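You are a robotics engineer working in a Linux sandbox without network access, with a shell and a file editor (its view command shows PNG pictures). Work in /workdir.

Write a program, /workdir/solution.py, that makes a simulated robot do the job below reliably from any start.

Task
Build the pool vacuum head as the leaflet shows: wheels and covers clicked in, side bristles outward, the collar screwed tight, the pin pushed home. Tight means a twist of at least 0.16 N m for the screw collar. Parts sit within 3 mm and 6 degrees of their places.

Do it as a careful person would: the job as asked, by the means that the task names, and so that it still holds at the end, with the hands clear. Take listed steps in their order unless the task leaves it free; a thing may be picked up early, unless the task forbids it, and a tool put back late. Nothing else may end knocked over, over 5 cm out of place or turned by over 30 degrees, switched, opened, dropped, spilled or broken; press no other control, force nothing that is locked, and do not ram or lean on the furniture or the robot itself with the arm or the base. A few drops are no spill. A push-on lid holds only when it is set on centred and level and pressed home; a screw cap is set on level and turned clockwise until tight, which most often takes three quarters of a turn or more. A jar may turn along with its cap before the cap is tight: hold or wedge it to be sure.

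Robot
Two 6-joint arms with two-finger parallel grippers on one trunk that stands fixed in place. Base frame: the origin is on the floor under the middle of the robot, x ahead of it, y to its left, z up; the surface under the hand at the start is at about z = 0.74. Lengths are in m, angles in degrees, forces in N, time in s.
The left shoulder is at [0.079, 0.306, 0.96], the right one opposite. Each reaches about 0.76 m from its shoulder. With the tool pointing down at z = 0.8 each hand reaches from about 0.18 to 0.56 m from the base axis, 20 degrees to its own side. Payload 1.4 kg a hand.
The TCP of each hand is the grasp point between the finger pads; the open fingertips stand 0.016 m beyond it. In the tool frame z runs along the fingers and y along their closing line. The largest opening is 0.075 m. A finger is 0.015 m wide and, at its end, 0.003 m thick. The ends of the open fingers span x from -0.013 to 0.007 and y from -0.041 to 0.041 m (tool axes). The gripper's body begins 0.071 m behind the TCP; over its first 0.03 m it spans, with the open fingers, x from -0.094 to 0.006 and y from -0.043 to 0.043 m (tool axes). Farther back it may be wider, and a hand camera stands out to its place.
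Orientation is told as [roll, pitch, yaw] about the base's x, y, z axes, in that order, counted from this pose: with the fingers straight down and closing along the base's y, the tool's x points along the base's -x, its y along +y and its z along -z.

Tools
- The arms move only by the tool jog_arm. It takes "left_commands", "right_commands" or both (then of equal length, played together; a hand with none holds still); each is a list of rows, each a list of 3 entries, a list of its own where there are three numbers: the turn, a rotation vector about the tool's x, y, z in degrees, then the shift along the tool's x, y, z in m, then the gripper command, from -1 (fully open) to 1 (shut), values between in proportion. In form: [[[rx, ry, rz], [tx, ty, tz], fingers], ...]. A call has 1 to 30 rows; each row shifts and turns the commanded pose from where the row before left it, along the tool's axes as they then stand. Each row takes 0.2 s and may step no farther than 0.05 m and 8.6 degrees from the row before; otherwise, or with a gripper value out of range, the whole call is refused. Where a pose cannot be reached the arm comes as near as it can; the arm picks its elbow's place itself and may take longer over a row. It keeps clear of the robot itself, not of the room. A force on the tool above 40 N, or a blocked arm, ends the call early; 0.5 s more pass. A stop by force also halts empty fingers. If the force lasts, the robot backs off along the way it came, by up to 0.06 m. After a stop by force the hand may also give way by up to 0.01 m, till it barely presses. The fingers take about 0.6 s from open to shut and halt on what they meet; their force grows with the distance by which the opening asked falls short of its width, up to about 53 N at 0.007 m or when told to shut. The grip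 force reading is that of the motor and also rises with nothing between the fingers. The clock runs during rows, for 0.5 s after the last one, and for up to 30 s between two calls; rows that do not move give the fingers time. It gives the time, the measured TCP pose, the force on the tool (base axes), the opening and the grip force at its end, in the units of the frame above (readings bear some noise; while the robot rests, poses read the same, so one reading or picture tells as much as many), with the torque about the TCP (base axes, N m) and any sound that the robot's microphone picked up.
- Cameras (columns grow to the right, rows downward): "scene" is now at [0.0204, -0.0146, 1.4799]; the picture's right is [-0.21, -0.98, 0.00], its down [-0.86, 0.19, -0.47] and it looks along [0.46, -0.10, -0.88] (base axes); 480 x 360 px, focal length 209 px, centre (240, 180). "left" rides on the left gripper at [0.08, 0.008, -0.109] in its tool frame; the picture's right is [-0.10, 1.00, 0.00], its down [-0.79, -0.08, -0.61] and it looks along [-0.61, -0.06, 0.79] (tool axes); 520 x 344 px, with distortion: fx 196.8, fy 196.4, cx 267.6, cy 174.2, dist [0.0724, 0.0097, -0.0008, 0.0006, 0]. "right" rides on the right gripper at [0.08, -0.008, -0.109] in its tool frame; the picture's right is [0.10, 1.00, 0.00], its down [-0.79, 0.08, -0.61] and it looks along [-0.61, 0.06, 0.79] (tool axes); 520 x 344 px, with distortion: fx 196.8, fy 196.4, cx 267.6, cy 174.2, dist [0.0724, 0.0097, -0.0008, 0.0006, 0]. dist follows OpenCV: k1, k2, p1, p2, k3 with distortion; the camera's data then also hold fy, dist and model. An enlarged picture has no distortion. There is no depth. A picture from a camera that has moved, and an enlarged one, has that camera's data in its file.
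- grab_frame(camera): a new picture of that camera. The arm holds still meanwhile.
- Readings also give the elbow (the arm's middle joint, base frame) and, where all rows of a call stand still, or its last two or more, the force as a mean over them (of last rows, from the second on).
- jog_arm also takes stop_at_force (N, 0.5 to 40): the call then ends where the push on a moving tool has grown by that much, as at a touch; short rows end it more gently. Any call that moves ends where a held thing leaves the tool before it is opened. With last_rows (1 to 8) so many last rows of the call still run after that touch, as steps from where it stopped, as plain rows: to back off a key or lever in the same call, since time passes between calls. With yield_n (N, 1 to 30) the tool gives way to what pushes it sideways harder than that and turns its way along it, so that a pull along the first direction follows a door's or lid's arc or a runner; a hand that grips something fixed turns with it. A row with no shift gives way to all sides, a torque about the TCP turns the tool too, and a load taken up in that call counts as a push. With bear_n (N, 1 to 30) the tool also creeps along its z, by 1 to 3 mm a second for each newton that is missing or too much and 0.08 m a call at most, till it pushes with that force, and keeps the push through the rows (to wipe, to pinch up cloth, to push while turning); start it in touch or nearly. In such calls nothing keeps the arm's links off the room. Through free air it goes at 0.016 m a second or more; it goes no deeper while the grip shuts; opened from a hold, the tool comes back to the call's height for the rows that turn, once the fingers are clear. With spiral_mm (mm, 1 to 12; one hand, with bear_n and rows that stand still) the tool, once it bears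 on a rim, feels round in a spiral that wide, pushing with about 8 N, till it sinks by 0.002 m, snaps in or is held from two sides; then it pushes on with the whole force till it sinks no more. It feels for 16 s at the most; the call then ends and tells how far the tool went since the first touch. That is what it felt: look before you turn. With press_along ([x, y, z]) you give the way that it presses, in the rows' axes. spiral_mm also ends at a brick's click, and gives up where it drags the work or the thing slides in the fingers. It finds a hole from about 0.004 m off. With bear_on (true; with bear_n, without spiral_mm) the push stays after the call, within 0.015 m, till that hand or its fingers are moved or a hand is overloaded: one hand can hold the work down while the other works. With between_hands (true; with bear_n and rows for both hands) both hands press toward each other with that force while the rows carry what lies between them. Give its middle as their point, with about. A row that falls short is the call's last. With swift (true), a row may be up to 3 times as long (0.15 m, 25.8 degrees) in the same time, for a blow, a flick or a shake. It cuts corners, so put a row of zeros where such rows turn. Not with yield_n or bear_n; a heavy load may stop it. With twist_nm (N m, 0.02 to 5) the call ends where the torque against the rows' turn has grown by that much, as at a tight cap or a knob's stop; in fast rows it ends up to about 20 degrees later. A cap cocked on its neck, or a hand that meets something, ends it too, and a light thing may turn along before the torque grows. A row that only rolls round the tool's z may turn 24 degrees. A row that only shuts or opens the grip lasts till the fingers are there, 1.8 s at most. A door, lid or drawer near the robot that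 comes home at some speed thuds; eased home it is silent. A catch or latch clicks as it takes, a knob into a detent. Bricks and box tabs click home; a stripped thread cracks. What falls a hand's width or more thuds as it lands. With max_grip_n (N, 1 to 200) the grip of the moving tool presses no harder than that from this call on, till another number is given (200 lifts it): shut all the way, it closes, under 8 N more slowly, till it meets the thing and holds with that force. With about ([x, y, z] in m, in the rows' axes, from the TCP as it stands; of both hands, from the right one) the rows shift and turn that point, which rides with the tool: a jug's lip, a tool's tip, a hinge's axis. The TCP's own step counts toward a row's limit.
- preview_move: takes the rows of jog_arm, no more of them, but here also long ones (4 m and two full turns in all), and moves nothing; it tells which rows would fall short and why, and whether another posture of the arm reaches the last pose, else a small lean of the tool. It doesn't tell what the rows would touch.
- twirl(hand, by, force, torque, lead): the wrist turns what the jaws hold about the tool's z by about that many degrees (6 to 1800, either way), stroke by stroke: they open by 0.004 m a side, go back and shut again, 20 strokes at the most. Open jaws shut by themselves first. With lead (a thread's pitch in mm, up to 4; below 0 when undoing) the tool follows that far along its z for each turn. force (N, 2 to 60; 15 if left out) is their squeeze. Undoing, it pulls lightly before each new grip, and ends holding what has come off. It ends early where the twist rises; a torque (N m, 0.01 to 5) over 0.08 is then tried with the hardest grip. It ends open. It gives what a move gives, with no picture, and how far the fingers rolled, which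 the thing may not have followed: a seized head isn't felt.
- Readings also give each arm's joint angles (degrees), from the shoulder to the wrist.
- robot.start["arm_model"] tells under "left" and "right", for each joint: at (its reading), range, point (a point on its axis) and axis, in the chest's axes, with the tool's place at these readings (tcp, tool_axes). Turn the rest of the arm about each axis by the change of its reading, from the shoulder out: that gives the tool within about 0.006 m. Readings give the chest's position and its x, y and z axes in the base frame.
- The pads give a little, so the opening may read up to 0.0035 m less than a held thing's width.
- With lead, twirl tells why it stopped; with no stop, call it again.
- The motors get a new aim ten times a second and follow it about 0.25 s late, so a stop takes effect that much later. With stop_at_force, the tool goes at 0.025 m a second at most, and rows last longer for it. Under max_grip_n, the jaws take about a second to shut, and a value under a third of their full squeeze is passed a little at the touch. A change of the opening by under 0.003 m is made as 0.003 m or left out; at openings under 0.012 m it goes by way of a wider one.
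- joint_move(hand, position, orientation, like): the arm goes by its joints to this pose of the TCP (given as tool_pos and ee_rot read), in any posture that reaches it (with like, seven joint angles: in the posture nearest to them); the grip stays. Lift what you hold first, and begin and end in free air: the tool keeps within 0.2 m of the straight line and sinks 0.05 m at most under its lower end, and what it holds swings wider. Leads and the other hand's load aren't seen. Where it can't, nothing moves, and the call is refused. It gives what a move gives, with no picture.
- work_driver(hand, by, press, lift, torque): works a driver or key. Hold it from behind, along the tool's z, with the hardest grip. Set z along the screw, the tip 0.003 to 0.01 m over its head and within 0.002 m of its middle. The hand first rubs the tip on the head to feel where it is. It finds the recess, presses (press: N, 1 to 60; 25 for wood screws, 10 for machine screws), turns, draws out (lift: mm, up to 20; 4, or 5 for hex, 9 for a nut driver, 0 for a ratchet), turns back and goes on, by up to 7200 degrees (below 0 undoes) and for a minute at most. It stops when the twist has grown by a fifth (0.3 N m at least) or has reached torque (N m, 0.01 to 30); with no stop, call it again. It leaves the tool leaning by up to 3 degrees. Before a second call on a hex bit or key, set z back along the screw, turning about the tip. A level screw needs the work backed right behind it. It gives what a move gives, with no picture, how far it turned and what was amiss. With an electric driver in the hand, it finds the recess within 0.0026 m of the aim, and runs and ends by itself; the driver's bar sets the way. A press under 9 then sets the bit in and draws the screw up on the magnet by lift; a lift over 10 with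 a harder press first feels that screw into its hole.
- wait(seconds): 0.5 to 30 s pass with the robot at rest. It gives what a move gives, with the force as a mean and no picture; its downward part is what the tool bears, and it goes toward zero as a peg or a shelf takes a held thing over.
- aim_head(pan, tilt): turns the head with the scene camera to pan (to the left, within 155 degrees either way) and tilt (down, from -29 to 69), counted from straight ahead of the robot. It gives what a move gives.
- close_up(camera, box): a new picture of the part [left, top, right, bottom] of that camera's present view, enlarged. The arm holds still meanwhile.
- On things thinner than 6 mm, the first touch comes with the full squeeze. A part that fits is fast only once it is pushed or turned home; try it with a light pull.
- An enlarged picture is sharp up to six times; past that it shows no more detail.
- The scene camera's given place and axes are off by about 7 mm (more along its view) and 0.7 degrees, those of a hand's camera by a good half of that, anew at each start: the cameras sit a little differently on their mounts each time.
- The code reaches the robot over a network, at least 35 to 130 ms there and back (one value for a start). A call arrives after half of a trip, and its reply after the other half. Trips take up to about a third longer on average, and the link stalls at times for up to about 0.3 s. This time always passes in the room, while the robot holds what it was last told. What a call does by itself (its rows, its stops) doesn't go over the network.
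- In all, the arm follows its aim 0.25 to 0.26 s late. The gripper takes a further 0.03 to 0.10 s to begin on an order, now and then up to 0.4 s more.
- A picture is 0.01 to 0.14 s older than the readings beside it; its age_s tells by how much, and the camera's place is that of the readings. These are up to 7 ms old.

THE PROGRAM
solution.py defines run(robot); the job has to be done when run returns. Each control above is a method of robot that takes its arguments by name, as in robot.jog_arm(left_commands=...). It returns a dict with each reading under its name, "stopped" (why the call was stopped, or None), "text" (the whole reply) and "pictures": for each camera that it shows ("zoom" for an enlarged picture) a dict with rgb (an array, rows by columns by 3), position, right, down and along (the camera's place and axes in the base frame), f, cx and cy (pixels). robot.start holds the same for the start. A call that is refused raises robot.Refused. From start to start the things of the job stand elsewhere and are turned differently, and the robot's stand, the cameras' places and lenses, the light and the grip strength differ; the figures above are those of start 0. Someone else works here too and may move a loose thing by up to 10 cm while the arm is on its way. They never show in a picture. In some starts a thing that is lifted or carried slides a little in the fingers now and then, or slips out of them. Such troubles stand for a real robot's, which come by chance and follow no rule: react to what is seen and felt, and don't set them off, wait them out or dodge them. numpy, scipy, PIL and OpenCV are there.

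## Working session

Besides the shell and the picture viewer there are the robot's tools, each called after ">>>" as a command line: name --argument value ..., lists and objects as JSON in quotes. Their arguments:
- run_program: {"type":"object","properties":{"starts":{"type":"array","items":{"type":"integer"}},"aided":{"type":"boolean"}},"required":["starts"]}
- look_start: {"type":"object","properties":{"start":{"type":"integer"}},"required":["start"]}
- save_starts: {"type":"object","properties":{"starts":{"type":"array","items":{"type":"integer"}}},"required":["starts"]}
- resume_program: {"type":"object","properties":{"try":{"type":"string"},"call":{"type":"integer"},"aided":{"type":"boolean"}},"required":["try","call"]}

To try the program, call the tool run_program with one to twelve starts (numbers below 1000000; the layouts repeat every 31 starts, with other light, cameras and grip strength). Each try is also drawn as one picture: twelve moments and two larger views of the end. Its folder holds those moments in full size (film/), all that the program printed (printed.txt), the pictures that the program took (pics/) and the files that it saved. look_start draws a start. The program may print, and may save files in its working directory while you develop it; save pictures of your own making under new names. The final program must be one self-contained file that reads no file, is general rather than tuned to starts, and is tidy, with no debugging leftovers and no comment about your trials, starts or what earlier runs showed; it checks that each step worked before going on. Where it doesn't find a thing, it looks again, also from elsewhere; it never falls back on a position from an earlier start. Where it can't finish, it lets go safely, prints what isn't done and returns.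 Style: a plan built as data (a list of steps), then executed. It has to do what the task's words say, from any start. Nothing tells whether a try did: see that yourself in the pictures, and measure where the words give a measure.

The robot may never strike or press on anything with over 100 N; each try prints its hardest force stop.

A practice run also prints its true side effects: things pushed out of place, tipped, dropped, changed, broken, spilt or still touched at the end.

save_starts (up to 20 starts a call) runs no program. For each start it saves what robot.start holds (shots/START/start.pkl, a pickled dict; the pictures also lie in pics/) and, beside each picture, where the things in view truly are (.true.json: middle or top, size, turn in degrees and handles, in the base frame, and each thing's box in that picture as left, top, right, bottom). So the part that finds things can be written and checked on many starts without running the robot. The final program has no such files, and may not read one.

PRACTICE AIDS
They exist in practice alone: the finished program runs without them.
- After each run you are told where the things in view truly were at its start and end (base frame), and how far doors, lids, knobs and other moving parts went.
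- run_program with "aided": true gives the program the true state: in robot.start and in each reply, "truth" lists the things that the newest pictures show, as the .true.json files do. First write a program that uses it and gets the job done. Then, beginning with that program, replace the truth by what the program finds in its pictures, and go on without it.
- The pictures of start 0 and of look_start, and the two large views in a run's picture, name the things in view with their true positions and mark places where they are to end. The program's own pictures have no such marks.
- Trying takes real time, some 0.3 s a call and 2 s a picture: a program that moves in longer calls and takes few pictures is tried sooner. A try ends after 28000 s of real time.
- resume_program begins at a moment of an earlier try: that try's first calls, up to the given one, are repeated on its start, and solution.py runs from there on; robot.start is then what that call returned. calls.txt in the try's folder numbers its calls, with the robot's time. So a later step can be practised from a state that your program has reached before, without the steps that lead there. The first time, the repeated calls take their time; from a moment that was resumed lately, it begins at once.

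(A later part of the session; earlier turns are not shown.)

```bash
cd /workdir && cat src/g_job.py
```

```text
# ---------------------------------------------------------------- the work

class Worker:
    """Moves one arm at a time, and knows what it holds."""

    def __init__(self, robot):
        self.robot, self.bench = robot, Bench(robot)
        self.arms = [Arm(robot, 'left'), Arm(robot, 'right')]
        self.arm, self.kind, self.hold, self.clarity = None, None, None, 0.0

    # -- getting about

    def hand(self):
        """The hand and what it holds, as they hide things from its camera."""
        return [(hand_shape(self.arm.opening), self.arm.T)] + ([(self.kind.shape, self.held())] if self.hold else [])

    def held(self):
        return self.arm.T @ inv(self.hold.tool)

    def carry(self, kind, hold=None):
        self.kind, self.hold, self.clarity = kind, hold, 0.0
        self.bench.carried, self.arm.load = kind, kind.weight if kind else 0.0

    def travel(self, goal):
        """Goes up, over all that is in the way, and down to the goal."""
        arm = self.arm
        load = apply(inv(self.hold.tool), cloud(self.kind.shape, 12 * MM)) if self.hold else np.zeros((0, 3))
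        start, via, end = way_over(arm, goal, Relief(self.bench.airspace()), load)
        if norm(offset(arm.T, arm.calibration.pose(start))[:3]) > 5 * MM:
            arm.line(arm.calibration.pose(start))
        arm.follow([via, end], 5 * DEG)
        if norm(offset(arm.calibration.pose(end), goal)[:3]) > 5 * MM:
            arm.line(goal)

    def park(self):
        if self.arm:
            self.travel(self.arm.calibration.pose(PARKED))

    def use(self, arm):
        if arm is not self.arm:
            self.park()
            self.arm = arm
        arm.resume()

    # -- getting ready

    def clear_view(self):
        for arm in self.arms:
            arm.resume()
            raised = arm.calibration.joints(shifted(arm.T, UP * max(0, 1.0 - arm.T[2, 3])))
            arm.follow([raised, np.r_[-60 * DEG, PARKED[1:]], PARKED], 6 * DEG)

    def survey(self):
        self.park()
        self.bench.overview()

    def find_fingers(self):
        """Corrects the camera's place on the hand by the outline of the fingers."""
        arm, fits = self.arm, []
        for width in (0.025, 0.055):
            arm.open(width)
            pic, fingers = arm.picture(apply(arm.T, np.array([0, 0, -5 * MM])), 2.7), finger_shape(arm.opening)
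            pic.T, along = arm.mount, arm.mount[:3, 2]
            pic.maps['dark'] = ramp(pic.image.max(2), 84, 43)
            starts = search(fingers, 'dark', [pose(along * d * MM) for d in (-5, 0, 5)], pic, (), 0.012, along)
            T, quality = max((fit(fingers, T, [pic], belief(4, 0.4), (), (3, 2, 1, 0.5), pose()) for _, T in starts),
                             key=lambda f: f[1])
            dev_fit('fingers', arm.side, quality, T, pic, fingers, ())  # DEV
            if quality > 0.5:
                fits.append(offset(pose(), T))
        arm.open(WIDEST)
        if fits:
            arm.mount = inv(moved(pose(), np.mean(fits, 0))) @ arm.mount
        return bool(fits)

    def calibrate(self, arm):
        """Learns where the tool truly is from views of the deck in many postures."""
        self.use(arm)
        relief, deck = Relief(self.bench.airspace()), self.bench.deck
        side = np.sign(arm.chain.root[1])
        points = [apply(deck, np.array([0, y * side, 0])) for y in (0.11, 0.02, -0.06)]
        fingers_found, tried = False, []
        for _ in range(16):
            close = len(arm.calibration.views) >= 3
            distances = np.array((0.22, 0.27) if close else (0.27, 0.33)) + 0.08 * self.bench.missing(FORK)
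            found = [viewpoints(arm, p, distances, relief, 0.03 if close else 0.06) for p in points]
            tools, q = (np.concatenate(x) for x in zip(*found))
            gaps = [np.linalg.norm((q - other) * [1.5, 1.5, 1, 1, 1.5, 0.5], axis=1) for other in tried]
            best = np.min(gaps, 0).argmax() if tried else reach_cost(arm, tools, [0 * UP]).argmin()
            tried.append(q[best])
            self.travel(tools[best])
            fingers_found = fingers_found or self.find_fingers()
            pics = [arm.picture(), arm.picture(apply(arm.T, np.array([0.01, 0, 0.09])), 1.8)]
            T, quality = self.bench.sight_deck(pics, self.hand(), 0.025 if close else 0.055)
            note('calib', '%.2f' % quality, offset(arm.T, deck @ inv(T) @ arm.T) / np.repeat([MM, DEG], 3))  # DEV
            if fingers_found and quality > 0.38:
                arm.calibration.learn(arm.q, arm.strain, deck @ inv(T) @ arm.T)
            if len(arm.calibration.views) >= 10:
                return
        if len(arm.calibration.views) < 5:
            raise Trouble('the hand camera does not make out the deck')

    # -- looking for parts

    def unseen(self):
        return [kind for kind in PARTS if self.bench.missing(kind) > 0]

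    def go_to_view(self, point, distances=(0.28, 0.34)):
        """Brings a hand's camera to where it looks down at that point of the table; False if neither gets there."""
        point, relief, options = np.r_[point[:2], TABLE], Relief(self.bench.airspace()), []
        for arm in [self.arm] if self.hold else self.arms:
            tools = viewpoints(arm, point, distances, relief)[0]
            costs = 8 * (1 + tools[:, 2, :3] @ SIGHT) + reach_cost(arm, tools, [0 * UP]) / 2 + (arm is not self.arm)
            options += [(cost, arm, tool) for cost, tool in zip(costs, tools) if np.isfinite(cost)]
        if options:
            _, arm, tool = min(options, key=lambda o: o[0])
            self.use(arm)
            self.travel(tool)
        return bool(options)

    def sweep(self):
        """Looks over the table with the hands' cameras till all parts are found, first behind the tall things."""
        bench = self.bench
        eye = np.array(self.robot.start['pictures']['scene']['position'])
        shadows = [t.T[:3, 3] + 0.07 * unit((t.T[:3, 3] - eye) * [1, 1, 0]) for t in bench.loose if t.kind is FORK]
        places = [bench.middle + [x, y, 0] for x, y in (
            (0.17, -0.2), (0.17, -0.42), (-0.08, -0.48), (-0.08, -0.26), (0.17, 0.0),
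            (0.17, 0.2), (0.17, 0.42), (-0.08, 0.48), (-0.08, 0.26), (-0.12, 0.0))]
        for point in shadows + places:
            if self.unseen() and self.go_to_view(point):
                bench.survey(self.arm.picture(), self.hand(), 0.17, around=pose(point))
                note('sweep', point, [k.name for k in self.unseen()])  # DEV

    # -- taking a part

    def take(self, route, thing):
        kind, bench, near = route.kind, self.bench, None
        for _ in range(4):
            cost, arm, hold, tool = route.pick(thing, near)
            if not np.isfinite(cost):
                raise Trouble(f'the {kind.name} is out of reach')
            above = shifted(tool, UP * max(0.04, kind.top(thing.T) + 0.045 - tool[2, 3]))
            if near and arm is near[0] and apart(tool, near[1]) < 0.03 and angle(tool[:3, :3].T @ near[1][:3, :3]) < 0.35:
                break
            self.use(arm)
            arm.prepare(WIDEST)
            self.travel(above)
            self.inspect(thing, True)
            near = arm, tool
        note('take', kind.name, arm.side, '%.1f' % cost, 'at', thing.T[:3, 3] * 1e3, 'w', hold.width, 'q', arm.calibration.joints(tool) / DEG)  # DEV
        grasp = inv(thing.T) @ tool
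        arm.prepare(hold.width + 18 * MM)
        arm.line(shifted(tool, UP * (above[2, 3] - tool[2, 3] - 0.02)))
        self.inspect(thing)
        arm.line(thing.T @ grasp)
        self.inspect(thing)
        arm.trim(thing.T @ grasp, FINGERTIPS, kind.aim * MM)
        arm.shut(kind.squeeze)
        note('grip', arm.opening * 1e3, hold.width * 1e3, arm.reply[arm.side + '_grasp_force'])  # DEV
        if not -4.5 * MM < arm.opening - hold.width < 2.5 * MM:
            arm.open(hold.width + 18 * MM)
            raise Trouble(f'the fingers did not shut on the {kind.name} as they should')
        bench.loose.remove(thing)
        twin = min((thing.T @ pose(R=S) for S in kind.same), key=lambda T: angle((inv(T @ hold.tool) @ tool)[:3, :3]))
        grasp = inv(twin) @ arm.T
        self.carry(kind, replace(hold, tool=grasp @ pose([0, apply(inv(grasp) @ hold.tool, FINGERTIPS)[1], 0])))
        arm.line(shifted(arm.T, UP * 0.025))
        self.sight_held()

    def inspect(self, thing, rough=False):
        if not self.bench.inspect(self.arm, thing, rough):
            self.bench.loose.remove(thing)
            self.bench.mistaken.append((thing.kind, thing.T))
            raise Lost(f'the {thing.kind.name} is not where it was')

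    def check_grip(self):
        if self.hold and self.arm.opening < self.hold.width - 6 * MM:
            name = self.kind.name
            self.carry(None)
            raise Lost(f'the {name} has slipped out of the fingers')

    def sight_held(self, pic=None, others=()):
        """Measures how the part sits in the fingers, and looks farther if it seems to have slid."""
        self.check_grip()
        kind, arm, T = self.kind, self.arm, self.held()
        pic = pic or arm.picture(T[:3, 3], kind.zoom)
        others, info = self.hand()[:1] + list(others), belief((2, 1, 2), (1.5, 4, 1.5), arm.T[:3, :3])
        best = measure(kind.shape, T, [pic], info, others)
        if best[1] < max(0.3, 0.8 * self.clarity):
            tips = arm.T @ pose(FINGERTIPS)
            for turn in (0, -7, 7, -15, 15, -25, 25)[:1 if kind is WHEEL else 7]:
                starts = [tips @ pose([x, 0, z], ry(turn * DEG)) @ inv(tips) @ T
                          for x, z in grid([0, -5, 5], [0, -5, 5, 10]) * MM]
                start = Outline(kind.shape, starts[0], [pic], others).best(starts, info, 2.5, 1)[0]
                found = fit(kind.shape, start, [pic], info, others, (1.5, 0.6))
                best = found if found[1] > best[1] + 0.06 else best
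        dev_fit('held', kind.name, best[1], best[0], pic, kind.shape, others)  # DEV
        d = offset(inv(arm.T) @ T, inv(arm.T) @ best[0]) / np.repeat([MM, DEG], 3)  # DEV
        if abs(d).max() > 1 or not self.clarity or best[1] < 0.8 * self.clarity: note('held', '%.2f' % best[1], d, 'w %.1f' % (arm.opening * 1e3))  # DEV
        self.hold, self.clarity = replace(self.hold, tool=inv(best[0]) @ arm.T), best[1]

    def let_go(self):
        arm, width = self.arm, self.hold.width
        self.carry(None)
        arm.relax()
        arm.open(width + 14 * MM)
        arm.rise(0.04)

    def set_down(self, tool):
        arm, kind = self.arm, self.kind
        part = tool @ inv(self.hold.tool)
        self.travel(shifted(tool, UP * 0.018))
        self.sight_held()
        arm.line(shifted(part @ self.hold.tool, -UP * 2 * MM), learn=False)
        self.bench.loose.append(Thing(kind, kind.settled(self.held())))
        self.let_go()

    def put_down(self):
        route = Route(self.bench, self.arms, self.kind, self.kind.seats[0])
        self.set_down(route.place(self.arm, self.hold, afresh=True)[0])

    def put_aside(self, thing, clear_of):
        route = Route(self.bench, self.arms, thing.kind, thing.kind.seats[0], clear_of)
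        self.take(route, thing)
        self.set_down(route.place(self.arm, self.hold, afresh=True)[0])

    def draw_nearer(self, thing):
        """Draws a part that lies far out over the table with the tips of the shut fingers."""
        arm, tool, pull = best_pull(self.arms, thing, Relief(self.bench.obstacles(thing)))
        note('pull', arm.side, thing.T[:3, 3] * 1e3, tool[:3, 3] * 1e3, pull * 1e3, arm.calibration.joints(tool) / DEG)  # DEV
        self.use(arm)
        arm.prepare(0)
        self.travel(shifted(tool, UP * 0.025))
        arm.line(tool, learn=False)
        try:
            arm.load = -3.0
            arm.line(shifted(tool, pull), 2 * DEG, learn=False)
        finally:
            arm.load = 0.0
        arm.relax()
        arm.rise(0.04)
        self.bench.loose.remove(thing)
        self.survey()
        self.sweep()

    def make_room(self, route, thing):
        """For a part that neither hand gets at: puts aside what is in the way, or else draws the part nearer."""
        bench = self.bench
        if self.go_to_view(thing.T[:3, 3], (0.2, 0.26, 0.32)):
            self.inspect(thing, True)
        if np.isfinite(route.pick(thing)[0]):
            return
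        for other in sorted(bench.loose, key=lambda t: apart(t.T, thing.T)):
            if other is not thing and other.kind in PARTS and (other.kind is FORK or apart(other.T, thing.T) < 0.17):
                bench.loose.remove(other)
                cost = Route(bench, self.arms, route.kind, route.seat).pick(thing)[0]
                bench.loose.append(other)
                if np.isfinite(cost):
                    return self.put_aside(other, thing.T)
        self.draw_nearer(thing)

    # -- at the deck

    def sight_seat(self, reach=0.0):
        """Measures the deck, which may be off by `reach`, and the held part together; gives the enlarged picture."""
        self.check_grip()
        arm, bench = self.arm, self.bench
        close = (self.held()[:3, 3], self.kind.zoom) if self.hold else (apply(arm.T, np.array([0, 0, 0.03])), 1.9)
        pics = [arm.picture(*close)]
        T, quality = (bench.deck, 0) if reach else bench.glimpse_deck(pics[0], self.hand())
        for reach in (max(reach, 6 * MM), 55 * MM):
            if quality < 0.37:
                pics = pics if len(pics) > 1 else [arm.picture(), *pics]
                T, quality = max((T, quality), bench.sight_deck(pics, self.hand(), reach), key=lambda f: f[1])
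        d = offset(bench.deck, T) / np.repeat([MM, DEG], 3)  # DEV
        if abs(d).max() > 2.5 or quality < 0.4: note('deck', '%.2f' % quality, d)  # DEV
        if quality < 0.28:
            raise Lost('the deck is not where it was')
        bench.deck = T
        if self.hold:
            self.sight_held(pics[-1], bench.assembly())
        return pics[-1]

    def reach_on_deck(self, arm, tool, width, above=0.03):
        """Takes the empty hand down to a pose in the deck's frame."""
        self.use(arm)
        arm.prepare(width)
        self.travel(shifted(self.bench.deck @ tool, UP * above))
        self.sight_seat(12 * MM)
        arm.line(shifted(self.bench.deck @ tool, UP * 0.012))
        self.sight_seat()
        arm.trim(shifted(self.bench.deck @ tool, UP * 0.012), FINGERTIPS, 1.5 * MM)
        arm.line(self.bench.deck @ tool)
        self.sight_seat()

    def sight_fitted(self, part):
        """Where a fitted part is in the deck's frame."""
        kind, bench, pic = part.kind, self.bench, self.sight_seat(12 * MM)
        T, others = bench.deck @ part.T, self.hand() + bench.assembly(part)
        info = belief(0.4 + 3 * abs(np.array(kind.inward)), 3, bench.deck[:3, :3])
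        starts = [shifted(T, -bench.deck[:3, :3] @ kind.inward * d * MM) for d in np.arange(0, kind.proud, 4)]
        guided = max((measure(kind.shape, start, [pic], info, others) for start in starts), key=lambda f: f[1])
        free = measure(kind.shape, guided[0], [pic], belief(6, 6), others)
        T, quality = free if free[1] > guided[1] + 0.12 else guided
        dev_fit('seated', kind.name, quality, T, pic, kind.shape, others, bench.deck @ part.T)  # DEV
        note('SEATED', kind.name, '%.2f %.2f' % (guided[1], free[1]), offset(part.T, inv(bench.deck) @ T) / np.repeat([MM, DEG], 3), offset(part.T, inv(bench.deck) @ free[0])[:3] / MM, self.arm.sounds)  # DEV
        if quality < 0.22:
            bench.fitted.remove(part)
            raise Lost(f'the {kind.name} is not in its seat')
        return inv(bench.deck) @ T

    def tamp(self, part, high):
        """Presses a part home with the fingertips, harder and harder till it clicks."""
        kind, bench, tip = part.kind, self.bench, np.array([7, 0, 16]) * MM
        top = [0, 0, kind.top(part.T) - part.T[2, 3] + max(3, high) * MM]
        holds = [Pinch(pose(top, rz(h * DEG) @ ry(-a * DEG) @ DOWN) @ pose(-tip), 12 * MM, 0, True)
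                 for h in (90, 270) for a in (5, 15, 25, 35)]
        arm, (tool,) = best_hold(self.arms, self.arm, [bench.deck @ pose(part.T[:3, 3])], holds, Relief(bench.obstacles()))
        tool = inv(bench.deck) @ tool
        self.reach_on_deck(arm, shifted(tool, UP * 4 * MM), 12 * MM)
        arm.trim(bench.deck @ shifted(tool, UP * 4 * MM), tip, 1.2 * MM)
        arm.line(bench.deck @ shifted(tool, -UP * 6 * MM), learn=False)
        with suppress(Halted):
            for force in (15, 24, 31, 38, 46)[:5 if kind.clicks else 2]:
                if not self.clicked():
                    arm.press(-UP * force, tip)
                    note('tamp', force, np.array(arm.reply[arm.side + '_wrist_force']), (apply(inv(bench.deck) @ arm.T, tip) - apply(tool, tip)) / MM)  # DEV
        arm.relax()
        arm.rise(0.04)

    def clicked(self):
        return any(arm.sounds.rfind('snap') > arm.sounds.rfind('pop') for arm in self.arms)

    def hush(self):
        for arm in self.arms:
            arm.sounds = ''


class Seating:
    """Brings the held part through its gates into its seat. Lengths are in mm, along the deck's axes.

    One big joint drives the part in, as that keeps its line best; others steer it beforehand. What the camera
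    tells is a little off, so it keeps odds on where the opening truly is, and betters them with every try."""
    OFFSETS = np.linspace(-5, 5, 51)

    def __init__(self, worker, seat, tool):
        self.worker, self.arm, self.kind, self.bench = worker, worker.arm, worker.kind, worker.bench
        self.inward = np.array(self.kind.inward, float)
        self.across = np.eye(3)[self.inward == 0]
        self.seated = pose(seat[:3, 3], (inv(self.bench.deck) @ tool @ inv(worker.hold.tool))[:3, :3])
        self.nose = self.inward @ self.seated[:3, :3] * self.kind.nose * MM
        self.joints = ([1, 3, 4] if self.inward[2] else [0, 1, 3]) + [5] * bool(self.kind.period)
        self.driver, self.farther = np.arange(6) == self.joints[0], self.kind.farther
        radii = np.hypot(*np.meshgrid(self.OFFSETS, self.OFFSETS))
        self.odds = np.exp(-0.5 * (radii / 0.7) ** 2) + 0.03 * np.exp(-0.5 * (radii / 2) ** 2)

    def ray(self):
        return unit((inv(self.worker.hold.tool) - self.arm.mount)[:3, 3]) @ (inv(self.arm.T) @ self.bench.deck)[:3, :3]

    def tip(self):
        return apply(inv(self.worker.hold.tool), self.nose)

    def way(self):
        return self.bench.deck[:3, :3] @ self.inward

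    def goal(self, before, aim=(0, 0)):
        away = np.dot(aim, self.across) + self.farther * self.ray() - before * self.inward
        return self.bench.deck @ shifted(self.seated, away * MM) @ self.worker.hold.tool

    def drive(self, distance, q):
        """The driver's turn that takes the nose inward by that distance."""
        return self.driver * distance * MM / (self.way() @ self.arm.chain.jacobian(q, self.tip())[:3, self.joints[0]])

    def standing(self):
        """How far the nose is before the seat, how far it is off to the sides, and the part's tilt."""
        part = inv(self.bench.deck) @ self.worker.held()
        miss = (apply(part, self.nose) - apply(self.seated, self.nose)) / MM - self.farther * self.ray()
        axis = (part @ inv(self.seated))[:3, :3] @ self.inward
        return -miss @ self.inward, self.across @ miss, norm(np.cross(axis, self.inward))

    def look(self, reach=0.0):
        self.worker.sight_seat(reach)
        note('standing', '%.1f' % self.standing()[0], self.standing()[1], rotvec((inv(self.bench.deck) @ self.worker.held() @ inv(self.seated))[:3, :3]) / DEG)  # DEV

    def next_gate(self):
        before, _, tilt = self.standing()
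        return next((gate for gate in self.kind.gates if before + 22 * tilt > gate[0] - 2.2), None)

    def chances(self, play, offsets):
        return ndtr((play - abs(self.OFFSETS - offsets)) / 0.3)

    def best_aim(self, gate):
        A, B = (self.chances(play, self.OFFSETS[:, None]) for play in gate[1:])
        return self.OFFSETS[list(np.unravel_index((A @ self.odds @ B).argmax(), A.shape))]

    def approach(self):
        """Sights the seat from over the whole assembly."""
        hover = self.goal(self.kind.gates[0][0] + 8)
        bottom = self.kind.bottom(hover @ inv(self.worker.hold.tool))
        self.worker.travel(shifted(hover, UP * max(0.01, self.bench.top() + 0.012 - bottom)))
        self.arm.resume()
        self.look(12 * MM)

    def set_out(self, gate):
        """Goes, with all joints, to where a stroke leads into the gate with the part level."""
        q = self.arm.calibration.joints(self.goal(gate[0]))
        self.arm.line(self.arm.calibration.pose(q - self.drive(8, q)))
        self.look(6 * MM)

    def line_up(self, gate, aim):
        room, leeway = (6.5, 2.5) if gate is self.kind.gates[0] else (4.5, 1.4)
        tolerance = np.where(self.driver, leeway, np.clip(0.35 * min(gate[1:]), 0.22, 0.8)) * MM
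        self.arm.trim(self.goal(gate[0], aim), self.tip(), tolerance, self.joints, self.drive(room, self.arm.q))

    def stroke(self, before):
        turns = self.arm.corrections(self.goal(before), self.tip(), self.joints)[0]
        with suppress(Halted):
            self.arm.follow(self.arm.q + turns * self.driver, 0.6 * DEG, self.driver, learn=False)

    def slide(self, before, aim=(0, 0)):
        with suppress(Halted):
            self.arm.line(self.goal(before, aim), 1.5 * DEG, learn=False)

    def insist(self):
        """A light push, under which a part that has landed on a lead-in slides on."""
        self.arm.press(self.way() * 3.5, self.tip(), self.way() * 3 * MM, 4)
        self.arm.relax(2)

    def try_gate(self, gate):
        before, _, tilt = self.standing()
        if before > gate[0] + 14 or tilt > 2.2 * DEG and gate is self.kind.gates[0]:
            self.set_out(gate)
        aim = self.best_aim(gate)
        self.line_up(gate, aim)
        if min(gate[1:]) < 1:
            self.look()
            self.line_up(gate, aim)
        self.stroke(gate[0] - 8)
        self.look()
        if self.next_gate() is gate:
            note('INSIST')  # DEV
            self.insist()
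            self.look()
        if self.next_gate() is gate:
            self.missed(gate, aim)
        note('GATE', gate[0], 'aim', aim, 'BLOCKED farther %.1f' % self.farther if self.next_gate() is gate else 'passed')  # DEV

    def missed(self, gate, aim):
        """Learns from a part that rests on the rim of a gate: how far off that is, and where the opening is not."""
        slope = self.ray() @ self.inward
        self.farther -= 0.5 * np.clip(self.standing()[0] - gate[0], -3, 3) * slope / (slope ** 2 + 0.05)
        for at in (aim, self.standing()[1]):
            self.odds *= 1 - 0.55 * np.outer(*map(self.chances, gate[1:], at))

    def push_home(self):
        kind, arm = self.kind, self.arm
        with suppress(Halted):
            if self.standing()[0] > kind.short + 4:
                self.slide(kind.short)
                self.look()  # DEV
            left = max(0, self.standing()[0] - kind.short)
            for force in kind.pushes:
                if not self.worker.clicked():
                    arm.press(self.way() * force, self.tip(), self.way() * left * MM)
                    note('press', force, np.array(arm.reply[arm.side + '_wrist_force']))  # DEV
                left = 0

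    def run(self):
        self.approach()
        self.set_out(self.kind.gates[0])
        for _ in range(4 + 3 * len(self.kind.gates)):
            gate = self.next_gate()
            if gate is None or self.worker.clicked():
                self.push_home()
                self.worker.check_grip()
                self.bench.fitted.append(Thing(self.kind, self.seated))
                return self.worker.let_go()
            self.try_gate(gate)
        raise Trouble(f'the {self.kind.name} does not go in')


class ForkSeating(Seating):
    """The fork has next to no play between the guides at its foot. So it goes down tilted, with its lower edge well
    inside them, is pushed aside till that edge meets its guide, and is then set upright."""

    def __init__(self, worker, seat, tool):
        super().__init__(worker, seat, tool)
        edge = pose(seat[:3, 3] - np.array([10.8, 0, 62]) * MM)
        self.upright, self.nose = self.seated, apply(inv(self.seated), edge[:3, 3])
        self.seated = edge @ pose([4 * MM, 0, 0], ry(-6 * DEG)) @ inv(edge) @ self.seated

    def next_gate(self):
        return next((gate for gate in self.kind.gates if self.standing()[0] > gate[0] - 3.6), None)

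    def try_gate(self, gate):
        if gate is self.kind.gates[0]:
            return super().try_gate(gate)
        self.slide(gate[0] + 4)
        self.look()
        self.slide(gate[0] - 5)
        self.look()  # DEV
        self.slide(gate[0] - 6, (-7, 0))
        self.look()  # DEV
        self.arm.press(self.bench.deck[:3, :3] @ [-2, 0, -4], self.tip(), self.way() * 3 * MM, 4)
        self.arm.relax(2)
        self.look()
        note('GATE', gate[0], 'aim', 0, 'BLOCKED' if self.next_gate() is gate else 'passed')  # DEV

    def push_home(self):
        self.seated = self.upright
        super().push_home()


class PinSeating(Seating):
    """The pin goes in level. No single joint takes it far along its line, so that only brings its tip to the hole."""

    def stir(self):
        self.arm.stir(self.way() * 2.5, self.across @ self.bench.deck[:3, :3].T * 2, self.tip())
        self.arm.relax(2)

    def back_out(self):
        self.arm.line(shifted(self.arm.T, self.way() * (self.standing()[0] - 40) * MM), 2 * DEG, learn=False)
        self.look()

    def try_gate(self, gate):
        aim = self.best_aim(gate)
        self.line_up(gate, aim)
        self.look()
        self.line_up(gate, aim)
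        self.stroke(gate[0] - 2)
        self.slide(8)
        self.look()
        if self.next_gate():
            self.stir()
            self.slide(8)
            self.look()
        if self.next_gate():
            self.back_out()
            self.set_out(gate)
        note('GATE', gate[0], 'aim', aim, 'BLOCKED' if self.next_gate() else 'passed')  # DEV

    def next_gate(self):
        return self.kind.gates[0] if self.standing()[0] > 19 else None


SEATINGS = {FORK: ForkSeating, PIN: PinSeating}
```

```bash
cd /workdir && cat src/h_steps.py src/d_arm.py
```

```text
# ---------------------------------------------------------------- the steps

class Job(Worker):
    def get_ready(self):
        if self.bench.deck is None:
            self.clear_view()
        self.survey()
        note('missing', [k.name for k in self.unseen()])  # DEV
        for arm in self.arms[::-1]:
            if len(arm.calibration.views) < 5:
                self.calibrate(arm)
        self.sweep()

    def free_seat(self, kind):
        """Of the seats that are still empty, the one farthest from the parts."""
        bench = self.bench
        middle = np.mean([t.T for t in bench.loose if t.kind is kind] or [bench.deck], 0)
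        seats = [S for S in kind.seats if not any(t.kind is kind and apart(t.T, S) < 0.01 for t in bench.fitted)]
        return max(seats, key=lambda S: apart(bench.deck @ S, middle))

    def fetch(self, kind, seat):
        """Takes one of the loose parts of that kind, and gives its route."""
        for _ in range(4):
            route, things = Route(self.bench, self.arms, kind, seat), [t for t in self.bench.loose if t.kind is kind]
            if not things:
                raise Lost(f'no {kind.name} is in sight')
            thing = route.choose(things)
            if np.isfinite(route.pick(thing)[0]):
                self.take(route, thing)
                return route
            self.make_room(route, thing)
        raise Trouble(f'the {kind.name} is out of reach')

    def bring(self, kind):
        """Brings one part of that kind to a seat, if need be by way of the table."""
        if self.hold and self.kind is not kind:
            self.put_down()
        seat, afresh = self.free_seat(kind), bool(self.hold)
        route = Route(self.bench, self.arms, kind, seat) if self.hold else self.fetch(kind, seat)
        for _ in range(6):
            tool, at_seat = route.place(self.arm, self.hold, afresh)
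            note('place', at_seat, tool[:3, 3] * 1e3, 'q', self.arm.calibration.joints(tool) / DEG)  # DEV
            if at_seat:
                self.hush()
                return SEATINGS.get(kind, Seating)(self, seat, tool).run()
            self.set_down(tool)
            self.take(route, self.bench.loose[-1])
            afresh = False
        raise Trouble(f'the {kind.name} could not be brought to its seat')

    def mount(self, kind, count):
        """Sees to it that so many parts of that kind are home, going by the last one's click or else by its looks."""
        bench = self.bench
        if sum(t.kind is kind for t in bench.fitted) < count:
            self.bring(kind)
        part = bench.fitted[-1]
        finish = {WHEEL: self.tamp, COVER: self.tamp, BRUSH: self.tamp, PIN: self.squeeze_pin}.get(kind)
        for _ in range(3):
            if kind.clicks and self.clicked():
                return
            T = self.sight_fitted(part)
            miss, inward = offset(part.T, T), np.array(kind.inward)
            high, aside = -miss[:3] @ inward / MM, norm(np.cross(miss[:3], inward)) / MM
            askew = aside > 1.8 or norm(np.cross(miss[3:], inward)) > 5 * DEG
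            if askew and kind is not PIN or high > (kind.gates[-1][0] - 2.2 if finish else kind.proud):
                bench.fitted.remove(part)
                bench.loose.append(Thing(kind, bench.deck @ T, askew=True))
                raise Trouble(f'the {kind.name} is not in its seat')
            if high < kind.proud and not kind.clicks:
                return
            finish(part, high)
        raise Trouble(f'the {kind.name} does not go home')

    def squeeze_pin(self, pin, out):
        """Squeezes the pin home, with one finger on its head and one behind the post that stops it."""
        bench = self.bench
        grip = pinches((55, -4.5 - out / 2, 42), 61, [0], [39])[0].tool
        arm = min(self.arms, key=lambda a: reach_cost(a, (bench.deck @ grip)[None], [0 * UP])[0] + (a is not self.arm))
        self.reach_on_deck(arm, grip, WIDEST, 0.04)
        note('squeeze at', offset(grip, inv(bench.deck) @ arm.T) / np.repeat([MM, DEG], 3), np.array(arm.reply[arm.side + '_wrist_force']))  # DEV
        for force in (8, 30):
            arm.shut(force)
            note('squeeze', force, 'w %.1f' % (arm.opening * 1e3), arm.reply[arm.side + '_grasp_force'])  # DEV
        arm.open(WIDEST)
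        arm.rise(0.04)

    def screw_collar(self):
        """Turns the collar clockwise, stroke by stroke, till it is down and resists."""
        bench, collar = self.bench, self.bench.fitted[-1]
        poses = [bench.deck @ pose(collar.T[:3, 3] + UP * 4 * MM, rz(a * DEG)) for a in range(120, -121, -10)]
        arm, tools = best_hold(self.arms, self.arm, poses, COLLAR.pinches, Relief(bench.obstacles(collar)), (11, 9, 7))
        tools, width = inv(bench.deck) @ tools, COLLAR.pinches[0].width + 12 * MM
        self.reach_on_deck(arm, tools[0], width)
        for _ in range(30):
            arm.trim(bench.deck @ tools[0], FINGERTIPS, 1.5 * MM)
            arm.shut(COLLAR.squeeze)
            q0, d0 = arm.T, bench.deck  # DEV
            gripped, tight = abs(arm.opening - COLLAR.pinches[0].width) < 3 * MM, False
            path = [arm.calibration.joints(bench.deck @ shifted(T, -UP * 3 * MM)) for T in tools]
            try:
                arm.follow(path[1:], 2.5 * DEG, learn=False, twist_nm=0.35)
            except Halted:
                tight = gripped and any(arm.resists(np.sign(path[-1] - path[0])[5]) for _ in range(3))
            note('stroke', _, tight, 'w %.1f' % (arm.opening * 1e3), offset(q0, arm.T) / np.repeat([MM, DEG], 3), np.round(arm.reply[arm.side + '_moment'], 2).tolist(), np.array(arm.reply[arm.side + '_wrist_force']))  # DEV
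            arm.relax(2)
            arm.open(width)
            reached = np.argmin([angle((inv(bench.deck @ T) @ arm.T)[:3, :3]) for T in tools])
            arm.follow([arm.calibration.joints(bench.deck @ T) for T in tools[max(0, reached - 1)::-1]])
            high = (self.sight_fitted(collar) - collar.T)[2, 3]
            note('deck moved', offset(d0, bench.deck) / np.repeat([MM, DEG], 3))  # DEV
            if tight and high < 2 * MM:
                return arm.rise(0.04)
        raise Trouble('the collar does not get tight')

    def recover(self, trouble):
        """Gets the hand clear after a step has failed, and finds again what is lost."""
        lost = isinstance(trouble, Lost)
        if self.arm:
            try:
                self.check_grip()
            except Lost:
                lost = True
            if not self.hold:
                self.arm.open(max(self.arm.opening, 0.03))
            self.arm.rise(max(0.01, min(0.06, TABLE + 0.16 - self.arm.T[2, 3])))
        if lost and self.bench.deck is not None:
            self.survey()
            self.sweep()

    def attempt(self, action, *arguments):
        """Does a step, in several tries if need be; gives what is amiss if none succeeds."""
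        trouble = None
        for _ in range(5):
            try:
                if trouble:
                    self.recover(trouble)
                return action(self, *arguments)
            except (Trouble, self.robot.Refused) as error:
                trouble = error
                note('TROUBLE', repr(error))  # DEV
        return trouble

    def give_up(self):
        """Sets down what the hand holds, and takes the hands clear."""
        with suppress(Trouble, self.robot.Refused):
            self.recover(None)
            if self.hold:
                self.put_down()
            self.park()


def plan():
    steps = [('find the parts and calibrate the arms', Job.get_ready)]
    for kind in PARTS:
        count = len(kind.seats)
        steps += [(f'fit the {kind.name}' + f' no. {n}' * (count > 1), Job.mount, kind, n) for n in range(1, count + 1)]
        steps += [('screw the collar tight', Job.screw_collar)] * (kind is COLLAR)
    return steps + [('take the hands clear', Job.park)]


def run(robot):
    job, steps = Job(robot), plan()
    for i, (name, *step) in enumerate(steps):
        trouble = job.attempt(*step)
        if trouble:
            job.give_up()
            print(f'Could not {name}: {trouble}.')
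            print('Not done:', '; '.join(step[0] for step in steps[i:-1]))
            return
    print('The vacuum head is built.')


# ---------------------------------------------------------------- the arms

JOINTS = [0, 1, 3, 4, 5, 6]
STIFFNESS = np.array([80.0, 80, 80, 10, 10, 10])
MIDDLE = np.array([30, 35, 80, 60, 90, 0]) * DEG
PARKED = np.array([-105, 0, 105, 70, 90, 0]) * DEG
PLAY = 0.18 * DEG                                       # of the turntable, to either side
WIDEST = 75 * MM


class Trouble(Exception):
    """Something did not go as it should; the step may be tried again."""


class Lost(Trouble):
    """A thing is not where it should be, on the table or in the hand."""


class Halted(Trouble):
    """The robot ended a move early."""


class Chain:
    """An arm's joints: a turntable, three hinges in one plane and a wrist whose two axes cross."""

    def __init__(self, model, chest):
        q = np.radians(model['at'])[JOINTS]
        points, axes = np.array(model['point'])[JOINTS] + chest, np.array(model['axis'])[JOINTS]
        self.limits = np.radians(model['range'])[JOINTS].T
        self.mirror = -np.sign(axes[0, 2])
        self.root = np.array([*points[0, :2], points[1, 2]])
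        wrist = points[4] + axes[4] * (axes[4] @ (points[5] - points[4]))
        links = np.diff([self.root, *points[1:4], wrist], axis=0) @ rz(-self.mirror * q[0])[:, ::2]
        self.stub, self.lengths = links[0, 0], np.hypot(*links[1:].T)
        self.bend = np.arctan2(*links[2]) - q[1] - q[2]
        self.tcp = np.array(model['tool_axes']) @ (np.array(model['tcp']) + chest - wrist)

    def spans(self, q, longer=0):
        """The three links as vectors in the arm's plane."""
        a = np.cumsum(q[1:4]) + [0, self.bend, 0]
        return np.array([np.sin(a), 0 * a, np.cos(a)]).T * (self.lengths + longer)[:, None]

    def levers(self, q):
        """How far out from each hinge the hand's weight hangs."""
        out = self.spans(q)[:, 0] * [1, 1, 1.7]
        return np.r_[0, np.cumsum(out[::-1])[::-1], 0, 0]

    def frames(self, q, longer=0):
        A = rz(-self.mirror * q[0])
        points = self.root + np.cumsum([[self.stub, 0, 0], *self.spans(q, longer)], axis=0) @ A.T
        B = A @ ry(q[1:4].sum() - np.pi)
        return points, A, B, B @ rx(self.mirror * (q[4] - np.pi / 2))

    def fk(self, q, longer=0):
        points, _, _, C = self.frames(q, longer)
        R = C @ rz(self.mirror * q[5]) @ DOWN
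        return pose(points[3] + R @ self.tcp, R)

    def jacobian(self, q, at=np.zeros(3)):
        """How the joints shift a point of the tool's frame, and turn the tool."""
        points, A, B, C = self.frames(q)
        axes = np.array([-self.mirror * UP, A[:, 1], A[:, 1], A[:, 1], self.mirror * B[:, 0], self.mirror * C[:, 2]])
        return np.hstack([np.cross(axes, apply(self.fk(q), at) - [self.root, *points, points[3]]), axes]).T

    def ik(self, T):
        """Joint angles for one pose or many; the elbow's is negative where the pose is out of reach."""
        x, y, z = np.moveaxis(T[..., :3, 3] - T[..., :3, :3] @ self.tcp - self.root, -1, 0)
        heading, M = np.arctan2(y, x), np.moveaxis(T[..., :3, :3] @ DOWN, (-1, -2), (1, 0))
        out, across = np.cos(heading) * M[0] + np.sin(heading) * M[1], np.cos(heading) * M[1] - np.sin(heading) * M[0]
        pitch = np.arctan2(out[2], M[2, 2]) + np.pi
        a, b, c = self.lengths
        r, z = np.hypot(x, y) - self.stub - c * np.sin(pitch), z - c * np.cos(pitch)
        cos = (r * r + z * z - a * a - b * b) / (2 * a * b)
        elbow = np.arccos(np.clip(cos, -1, 1))
        shoulder = np.arctan2(r, z) - np.arctan2(b * np.sin(elbow), a + b * np.cos(elbow))
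        return np.stack([-self.mirror * heading, shoulder, elbow - np.maximum(cos - 1, 0) - self.bend,
                         pitch - shoulder - elbow + self.bend,
                         np.pi / 2 - self.mirror * np.arcsin(np.clip(across[2], -1, 1)),
                         self.mirror * np.arctan2(across[0], across[1])], -1)

    def bounds(self):
        low, high = self.limits[0] + 2 * DEG, self.limits[1] - 2 * DEG
        low[2], low[4], high[4] = max(low[2], 15 * DEG - self.bend), max(low[4], 25 * DEG), min(high[4], 155 * DEG)
        return low, high

    def leeway(self, q):
        """How far the tightest joint is from its end."""
        low, high = self.bounds()
        return np.minimum(q - low, high - q).min(-1)


class Calibration:
    """Where the tool truly is for given joint readings, learnt from views of the deck."""
    SPREAD = np.repeat([3 * DEG, 0.02, 0.04, 4 * MM, 10 * MM, 1.5 * DEG, 4 * MM, 1.5 * DEG, 0.08 * DEG],
                       [6, 6, 6, 3, 3, 3, 3, 3, 1])

    def __init__(self, chain):
        self.chain, self.views = chain, []
        self.use(np.zeros(len(self.SPREAD)))

    def use(self, values):
        self.values, e = values, values * self.SPREAD
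        self.zero, self.scale, self.sag = e[:18].reshape(3, 6)
        self.longer = e[18:21]
        self.base = pose(self.chain.root + e[21:24], rot(e[24:27])) @ pose(-self.chain.root)
        self.tool = pose(e[27:30], rot(e[30:33]))
        self.play = (e[33] - PLAY) * np.eye(6)[0]

    def pose(self, q, strain=0):
        q = q + self.zero + self.scale * (q - MIDDLE) + self.play * strain + self.sag * self.chain.levers(q)
        return self.base @ self.chain.fk(q, self.longer) @ self.tool

    def rough_joints(self, T):
        q = self.chain.ik(inv(self.base) @ T @ inv(self.tool))
        return q - self.zero - self.scale * (q - MIDDLE) - self.sag * self.chain.levers(MIDDLE)

    def joints(self, T, strain=0):
        """The readings at which the tool is at T, or as near as the arm gets."""
        wanted = self.rough_joints(T)
        q = np.clip(wanted, *self.chain.bounds())
        for _ in range(4):
            q = np.clip(q + wanted - self.rough_joints(self.pose(q, strain)), *self.chain.bounds())
        return q

    def learn(self, q, strain, T):
        def misfit(values):
            self.use(values)
            misses = [offset(self.pose(q, strain), T) for q, strain, T in self.views]
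            return np.r_[(misses / np.repeat([0.6 * MM, 0.17 * DEG], 3)).ravel(), values]
        self.views.append((q, strain, T))
        self.use(least_squares(misfit, self.values, loss='soft_l1', f_scale=2.5, max_nfev=12, ftol=1e-3).x)


class Friction:
    """How far each joint's command must lead for it to come to rest at a place, learnt from every move."""
    YIELD = np.array([0.75, 0.75, 0.75, 0.36, 0.36, 0.36])
    STICKING = np.array([0.3, 0.9, 0.5, 0.45, 0.45, 0.3]) * DEG

    def __init__(self):
        self.terms = np.array([[0] * 6, [0.45, 1.9, 0.9, 1.3, 1.1, 1.0], [0] * 6, [0, 3, 1.5, 0, 0, 0]]).T * DEG
        self.spread = np.tile(np.diag(np.array([0.6, 0.4, 1.5, 1.5]) * DEG) ** 2, (6, 1, 1))
        self.sticking = np.array([self.STICKING] * 2)

    @staticmethod
    def features(way, levers):
        out = levers - [0, 0.4, 0.25, 0, 0, 0]
        return np.array([np.ones(6), way, out, way * out]).T

    def lead(self, way, levers):
        return (self.terms * self.features(way, levers)).sum(1)

    def learn(self, way, levers, lead):
        self.spread += np.diag(np.array([0.03, 0.02, 0.02, 0.02]) * DEG) ** 2
        for j, x in enumerate(self.features(way, levers)):
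            if way[j]:
                gain = self.spread[j] @ x / (x @ self.spread[j] @ x + (0.1 * DEG) ** 2)
                self.terms[j] += gain * np.clip(lead[j] - self.terms[j] @ x, -1.5 * DEG, 1.5 * DEG)
                self.spread[j] -= np.outer(gain, x @ self.spread[j])

    def kick(self, turns):
        """How far beyond its lead a command must go, for one row, to turn each joint by so much."""
        return np.sign(turns) * np.where(turns > 0, *self.sticking) + turns / self.YIELD

    def learn_kick(self, turns, got):
        short = np.clip(np.sign(turns) * (turns - got) / self.YIELD, -DEG, DEG)
        self.sticking += 0.25 * short * [turns > 0, turns < 0]
        self.sticking = np.clip(self.sticking, self.STICKING - 0.8 * DEG, self.STICKING + 0.8 * DEG)


class Arm:
    def __init__(self, robot, side):
        self.robot, self.side = robot, side
        self.chain = Chain(robot.start['arm_model'][side], np.array(robot.start['chest position']))
        self.calibration, self.friction = Calibration(self.chain), Friction()
        self.lens = robot.start['pictures'][side]
        self.sounds, self.fingers, self.load = '', -1.0, 0.0
        self.q, self.strain = np.zeros(6), 0.0          # strain: at which side of its play the turntable is
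        self.take(robot.start)
        self.aim = self.q
        self.mount = inv(self.chain.fk(self.q)) @ given_pose(self.lens)

    def take(self, reply):
        position, turn, self.opening = (reply[f'{self.side}_{key}'] for key in ('tool_pos', 'ee_rot', 'gripper_width'))
        q = self.chain.ik(pose(position, Rotation.from_euler('xyz', turn, degrees=True).as_matrix() @ DOWN))
        self.q, self.strain, self.reply = q, np.clip(self.strain + (q - self.q)[0] / PLAY, -1, 1), reply
        self.listen(reply)
        dev_reply(self, reply)  # DEV

    def listen(self, reply):
        self.sounds += str(reply.get('heard') or '')
        if reply.get('heard'): note('HEARD', reply['heard'])  # DEV

    @property
    def T(self):
        return self.calibration.pose(self.q, self.strain)

    def picture(self, around=None, zoom=2.2):
        """The camera's whole view, or the part around a point, enlarged."""
        camera, size = self.T @ self.mount, np.array(self.lens['rgb'].shape[1::-1])
        box, distance = [2, 0, size[0] - 2, size[1]], (camera[2, 3] - TABLE) / max(0.6, -camera[2, 2])
        if around is not None:
            point = apply(inv(camera), around)
            u = point[:2] / max(0.05, point[2])
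            u = u * (1 + self.lens['dist'][0] * (u @ u)) * self.lens['f'] + [self.lens['cx'], self.lens['cy']]
            corner = np.clip(u - size / zoom / 2, 0, size - size / zoom)
            box = np.r_[corner, corner + size / zoom]
        reply = self.robot.close_up(camera=self.side, box=[int(v) for v in box])
        self.listen(reply)
        return Picture(reply['pictures']['zoom'], camera, distance)

    def send(self, aims, **options):
        """Commands these joint angles, one a row."""
        rows, A = [], self.chain.fk(self.aim)
        for self.aim in np.clip(aims, self.chain.limits[0] + 0.005, self.chain.limits[1] - 0.005):
            B = self.chain.fk(self.aim)
            turn, shift = rotvec(A[:3, :3].T @ B[:3, :3]), (B - A)[:3, 3] @ A[:3, :3]
            n = int(max(norm(turn) / (8.4 * DEG), norm(shift) / 0.049)) + 1
            rows += [[list(turn / n / DEG), list(shift @ rot(turn * i / n) / n), self.fingers] for i in range(n)]
            A = B
        for i in range(0, len(rows), 30):
            self.take(self.robot.jog_arm(**{f'{self.side}_commands': rows[i:i + 30]}, **options))
            reason = self.reply['stopped'] or next((key for key in self.reply if 'out of reach' in key), None)
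            if reason:
                self.aim = self.q + self.lead(np.zeros(6), self.q)
                self.resume()
                raise Halted(reason)

    def sag(self, q):
        return self.chain.jacobian(q)[2] * self.load / STIFFNESS

    def lead(self, way, q):
        return self.friction.lead(way, self.chain.levers(q)) + self.sag(q)

    def follow(self, path, pace=4 * DEG, moving=None, learn=True, **options):
        """Goes through these joint angles, comes to rest at the last and slackens, so that no joint creeps on.
        Joints that hardly move are left alone."""
        path = np.vstack([self.q, path])
        along = np.r_[0, np.cumsum(abs(np.diff(path, axis=0)).max(1) + 1e-9)]
        left = np.cumsum(np.r_[0, np.minimum(pace, np.array([0.5, 1.2, 2.3]) * DEG), [pace] * int(along[-1] / pace)])
        stops = np.r_[0, along[-1] - left[left < along[-1]][::-1]]
        Q = np.array([np.interp(stops, along, joint) for joint in path.T]).T
        way, ways = np.zeros(6), []
        for i in range(len(Q) - 1):
            ahead = Q[min(i + 3, len(Q) - 1)] - Q[i]
            way = np.where(abs(ahead) > 0.15 * DEG, np.sign(ahead), np.where(way, way, np.sign(Q[-1] - Q[i])))
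            ways.append(way)
        moving = np.ptp(Q, axis=0) > 0.3 * DEG if moving is None else moving
        aims = [Q[0] + self.lead(0.8 * ways[0], Q[0])] + [q + self.lead(way, q) for q, way in zip(Q[1:], ways)]
        slack = np.where(moving, Q[-1], self.q) + self.lead(np.zeros(6), Q[-1])
        self.send([*np.where(moving, aims + aims[-1:] * 2, self.aim), slack], **options)
        way = way * (moving & (way * (self.q - Q[max(0, len(Q) - 5)]) > 0.7 * DEG) & learn)
        dev_move(self, path, way, aims[-1])  # DEV
        self.friction.learn(way, self.chain.levers(self.q), aims[-1] - self.q - self.sag(self.q))

    def line(self, T, pace=3 * DEG, learn=True):
        """Moves the tool straight to T."""
        start = self.T
        step = offset(start, T)
        n = int(max(norm(step[:3]) / 0.015, norm(step[3:]) / (5 * DEG))) + 1
        turns = self.calibration.joints(T, self.strain) - self.q
        moving = abs(turns) > 0.3 * DEG
        strain = np.sign(turns[0]) if moving[0] else self.strain
        path = [self.calibration.joints(moved(start, step * i / n), strain) for i in range(1, n + 1)]
        self.follow(np.where(moving, path, self.q), pace, moving, learn)

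    def corrections(self, T, at, joints):
        """The turns of these joints that bring a point of the tool to its place in T; with the last joint, the
        tool's heading too. Also how fast each joint moves the point."""
        now, rows = self.T, [0, 1, 2, 5][:len(joints)]
        lever = np.array([1, 1, 1, 0.04, 0.04, 0.04])
        J = (self.chain.jacobian(self.q, at) * lever[:, None])[rows]
        miss = (np.r_[apply(T, at) - apply(now, at), offset(now, T)[3:]] * lever)[rows]
        turns = np.zeros(6)
        turns[joints] = np.linalg.lstsq(J[:, joints], miss, rcond=0.02)[0]
        return turns, np.linalg.norm(J, axis=0)

    def nudge(self, turns):
        """Turns joints by small angles. A steady pull would make them jump, so they get a short kick."""
        if turns[:3].any():
            turns = turns * (np.arange(6) < 3)
        far = abs(turns) > np.array([0.3, 1.1, 1.1, 1.1, 1.1, 1.1]) * DEG
        if far.any():
            return self.follow(self.q + turns * far, 1.2 * DEG, far, learn=False)
        start = self.q
        slack, kick = (start + self.lead(way, start) for way in (np.zeros(6), np.sign(turns)))
        self.send([slack, kick + self.friction.kick(turns), slack, slack])
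        self.friction.learn_kick(turns, self.q - start)
        dev_kick(self, turns, start)  # DEV

    def trim(self, T, at, tolerance, joints=(1, 3, 4, 5), later=0):
        """Brings a point of the tool to its place in T, but for some turns that are left for later."""
        for _ in range(12):
            turns, levers = self.corrections(T, at, list(joints))
            off = abs(turns - later) * levers > tolerance
            if not off.any():
                break
            self.nudge((turns - later) * off)
        note('trim', _, (turns - later) * levers * 1e3)  # DEV

    def press(self, force, at, beyond=np.zeros(3), rows=6):
        """Pushes with that force (base axes) at a point of the tool, having gone on by `beyond`."""
        J = self.chain.jacobian(self.q, at)
        goal = self.q + np.linalg.solve(J, np.r_[beyond, 0, 0, 0])
        torque = J[:3].T @ force
        way = np.clip(torque / STIFFNESS / (2 * DEG), -1, 1) * [1, 1, 1, 0, 0, 0]
        self.send([*np.linspace(self.aim, goal + torque / STIFFNESS + self.lead(way, goal), rows + 1)[1:]])

    def stir(self, force, sideways, at):
        """Pushes with that force, while a second one circles round it and grows to the size of those two."""
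        circling = np.tile(circle(7), (4, 1)) * np.linspace(0.4, 1, 28)[:, None]
        torques = (force + circling @ sideways) @ self.chain.jacobian(self.q, at)[:3]
        self.send(self.q + torques / STIFFNESS + self.lead(np.zeros(6), self.q))

    def resists(self, way):
        """Whether the last joint, turned that way, stays put under a twist of about 0.3 N m."""
        start, last = self.q, np.arange(6) == 5
        self.send([start + self.lead(way * last, start) + way * last * a * DEG for a in (0.9, 1.8, 2.6, 2.6, 2.6)])
        note('resists', (self.q - start) / DEG, np.round(self.reply[self.side + '_moment'], 2).tolist())  # DEV
        return way * (self.q - start)[5] < 0.9 * DEG

    def relax(self, rows=3):
        self.send(np.linspace(self.aim, self.q + self.lead(np.zeros(6), self.q), rows + 1)[1:])

    def rise(self, height):
        self.line(shifted(self.T, UP * height), learn=False)

    def prepare(self, width):
        """Has the fingers open that wide during the next move."""
        self.fingers = float(np.clip(1 - 2 * width / WIDEST, -1, 1))

    def open(self, width):
        self.prepare(width)
        self.send([self.aim] * 3)

    def shut(self, squeeze):
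        self.fingers = 1.0
        self.send([self.aim] * 5, max_grip_n=squeeze)

    def resume(self):
        """Gives the robot the commanded pose anew, as rows only tell it changes."""
        T = self.chain.fk(self.aim)
        turn = Rotation.from_matrix(T[:3, :3] @ DOWN).as_euler('xyz', degrees=True)
        with suppress(self.robot.Refused):
            self.take(self.robot.joint_move(hand=self.side, position=list(T[:3, 3]), orientation=list(turn),
                                            like=list(np.insert(self.aim / DEG, 2, 0))))
```

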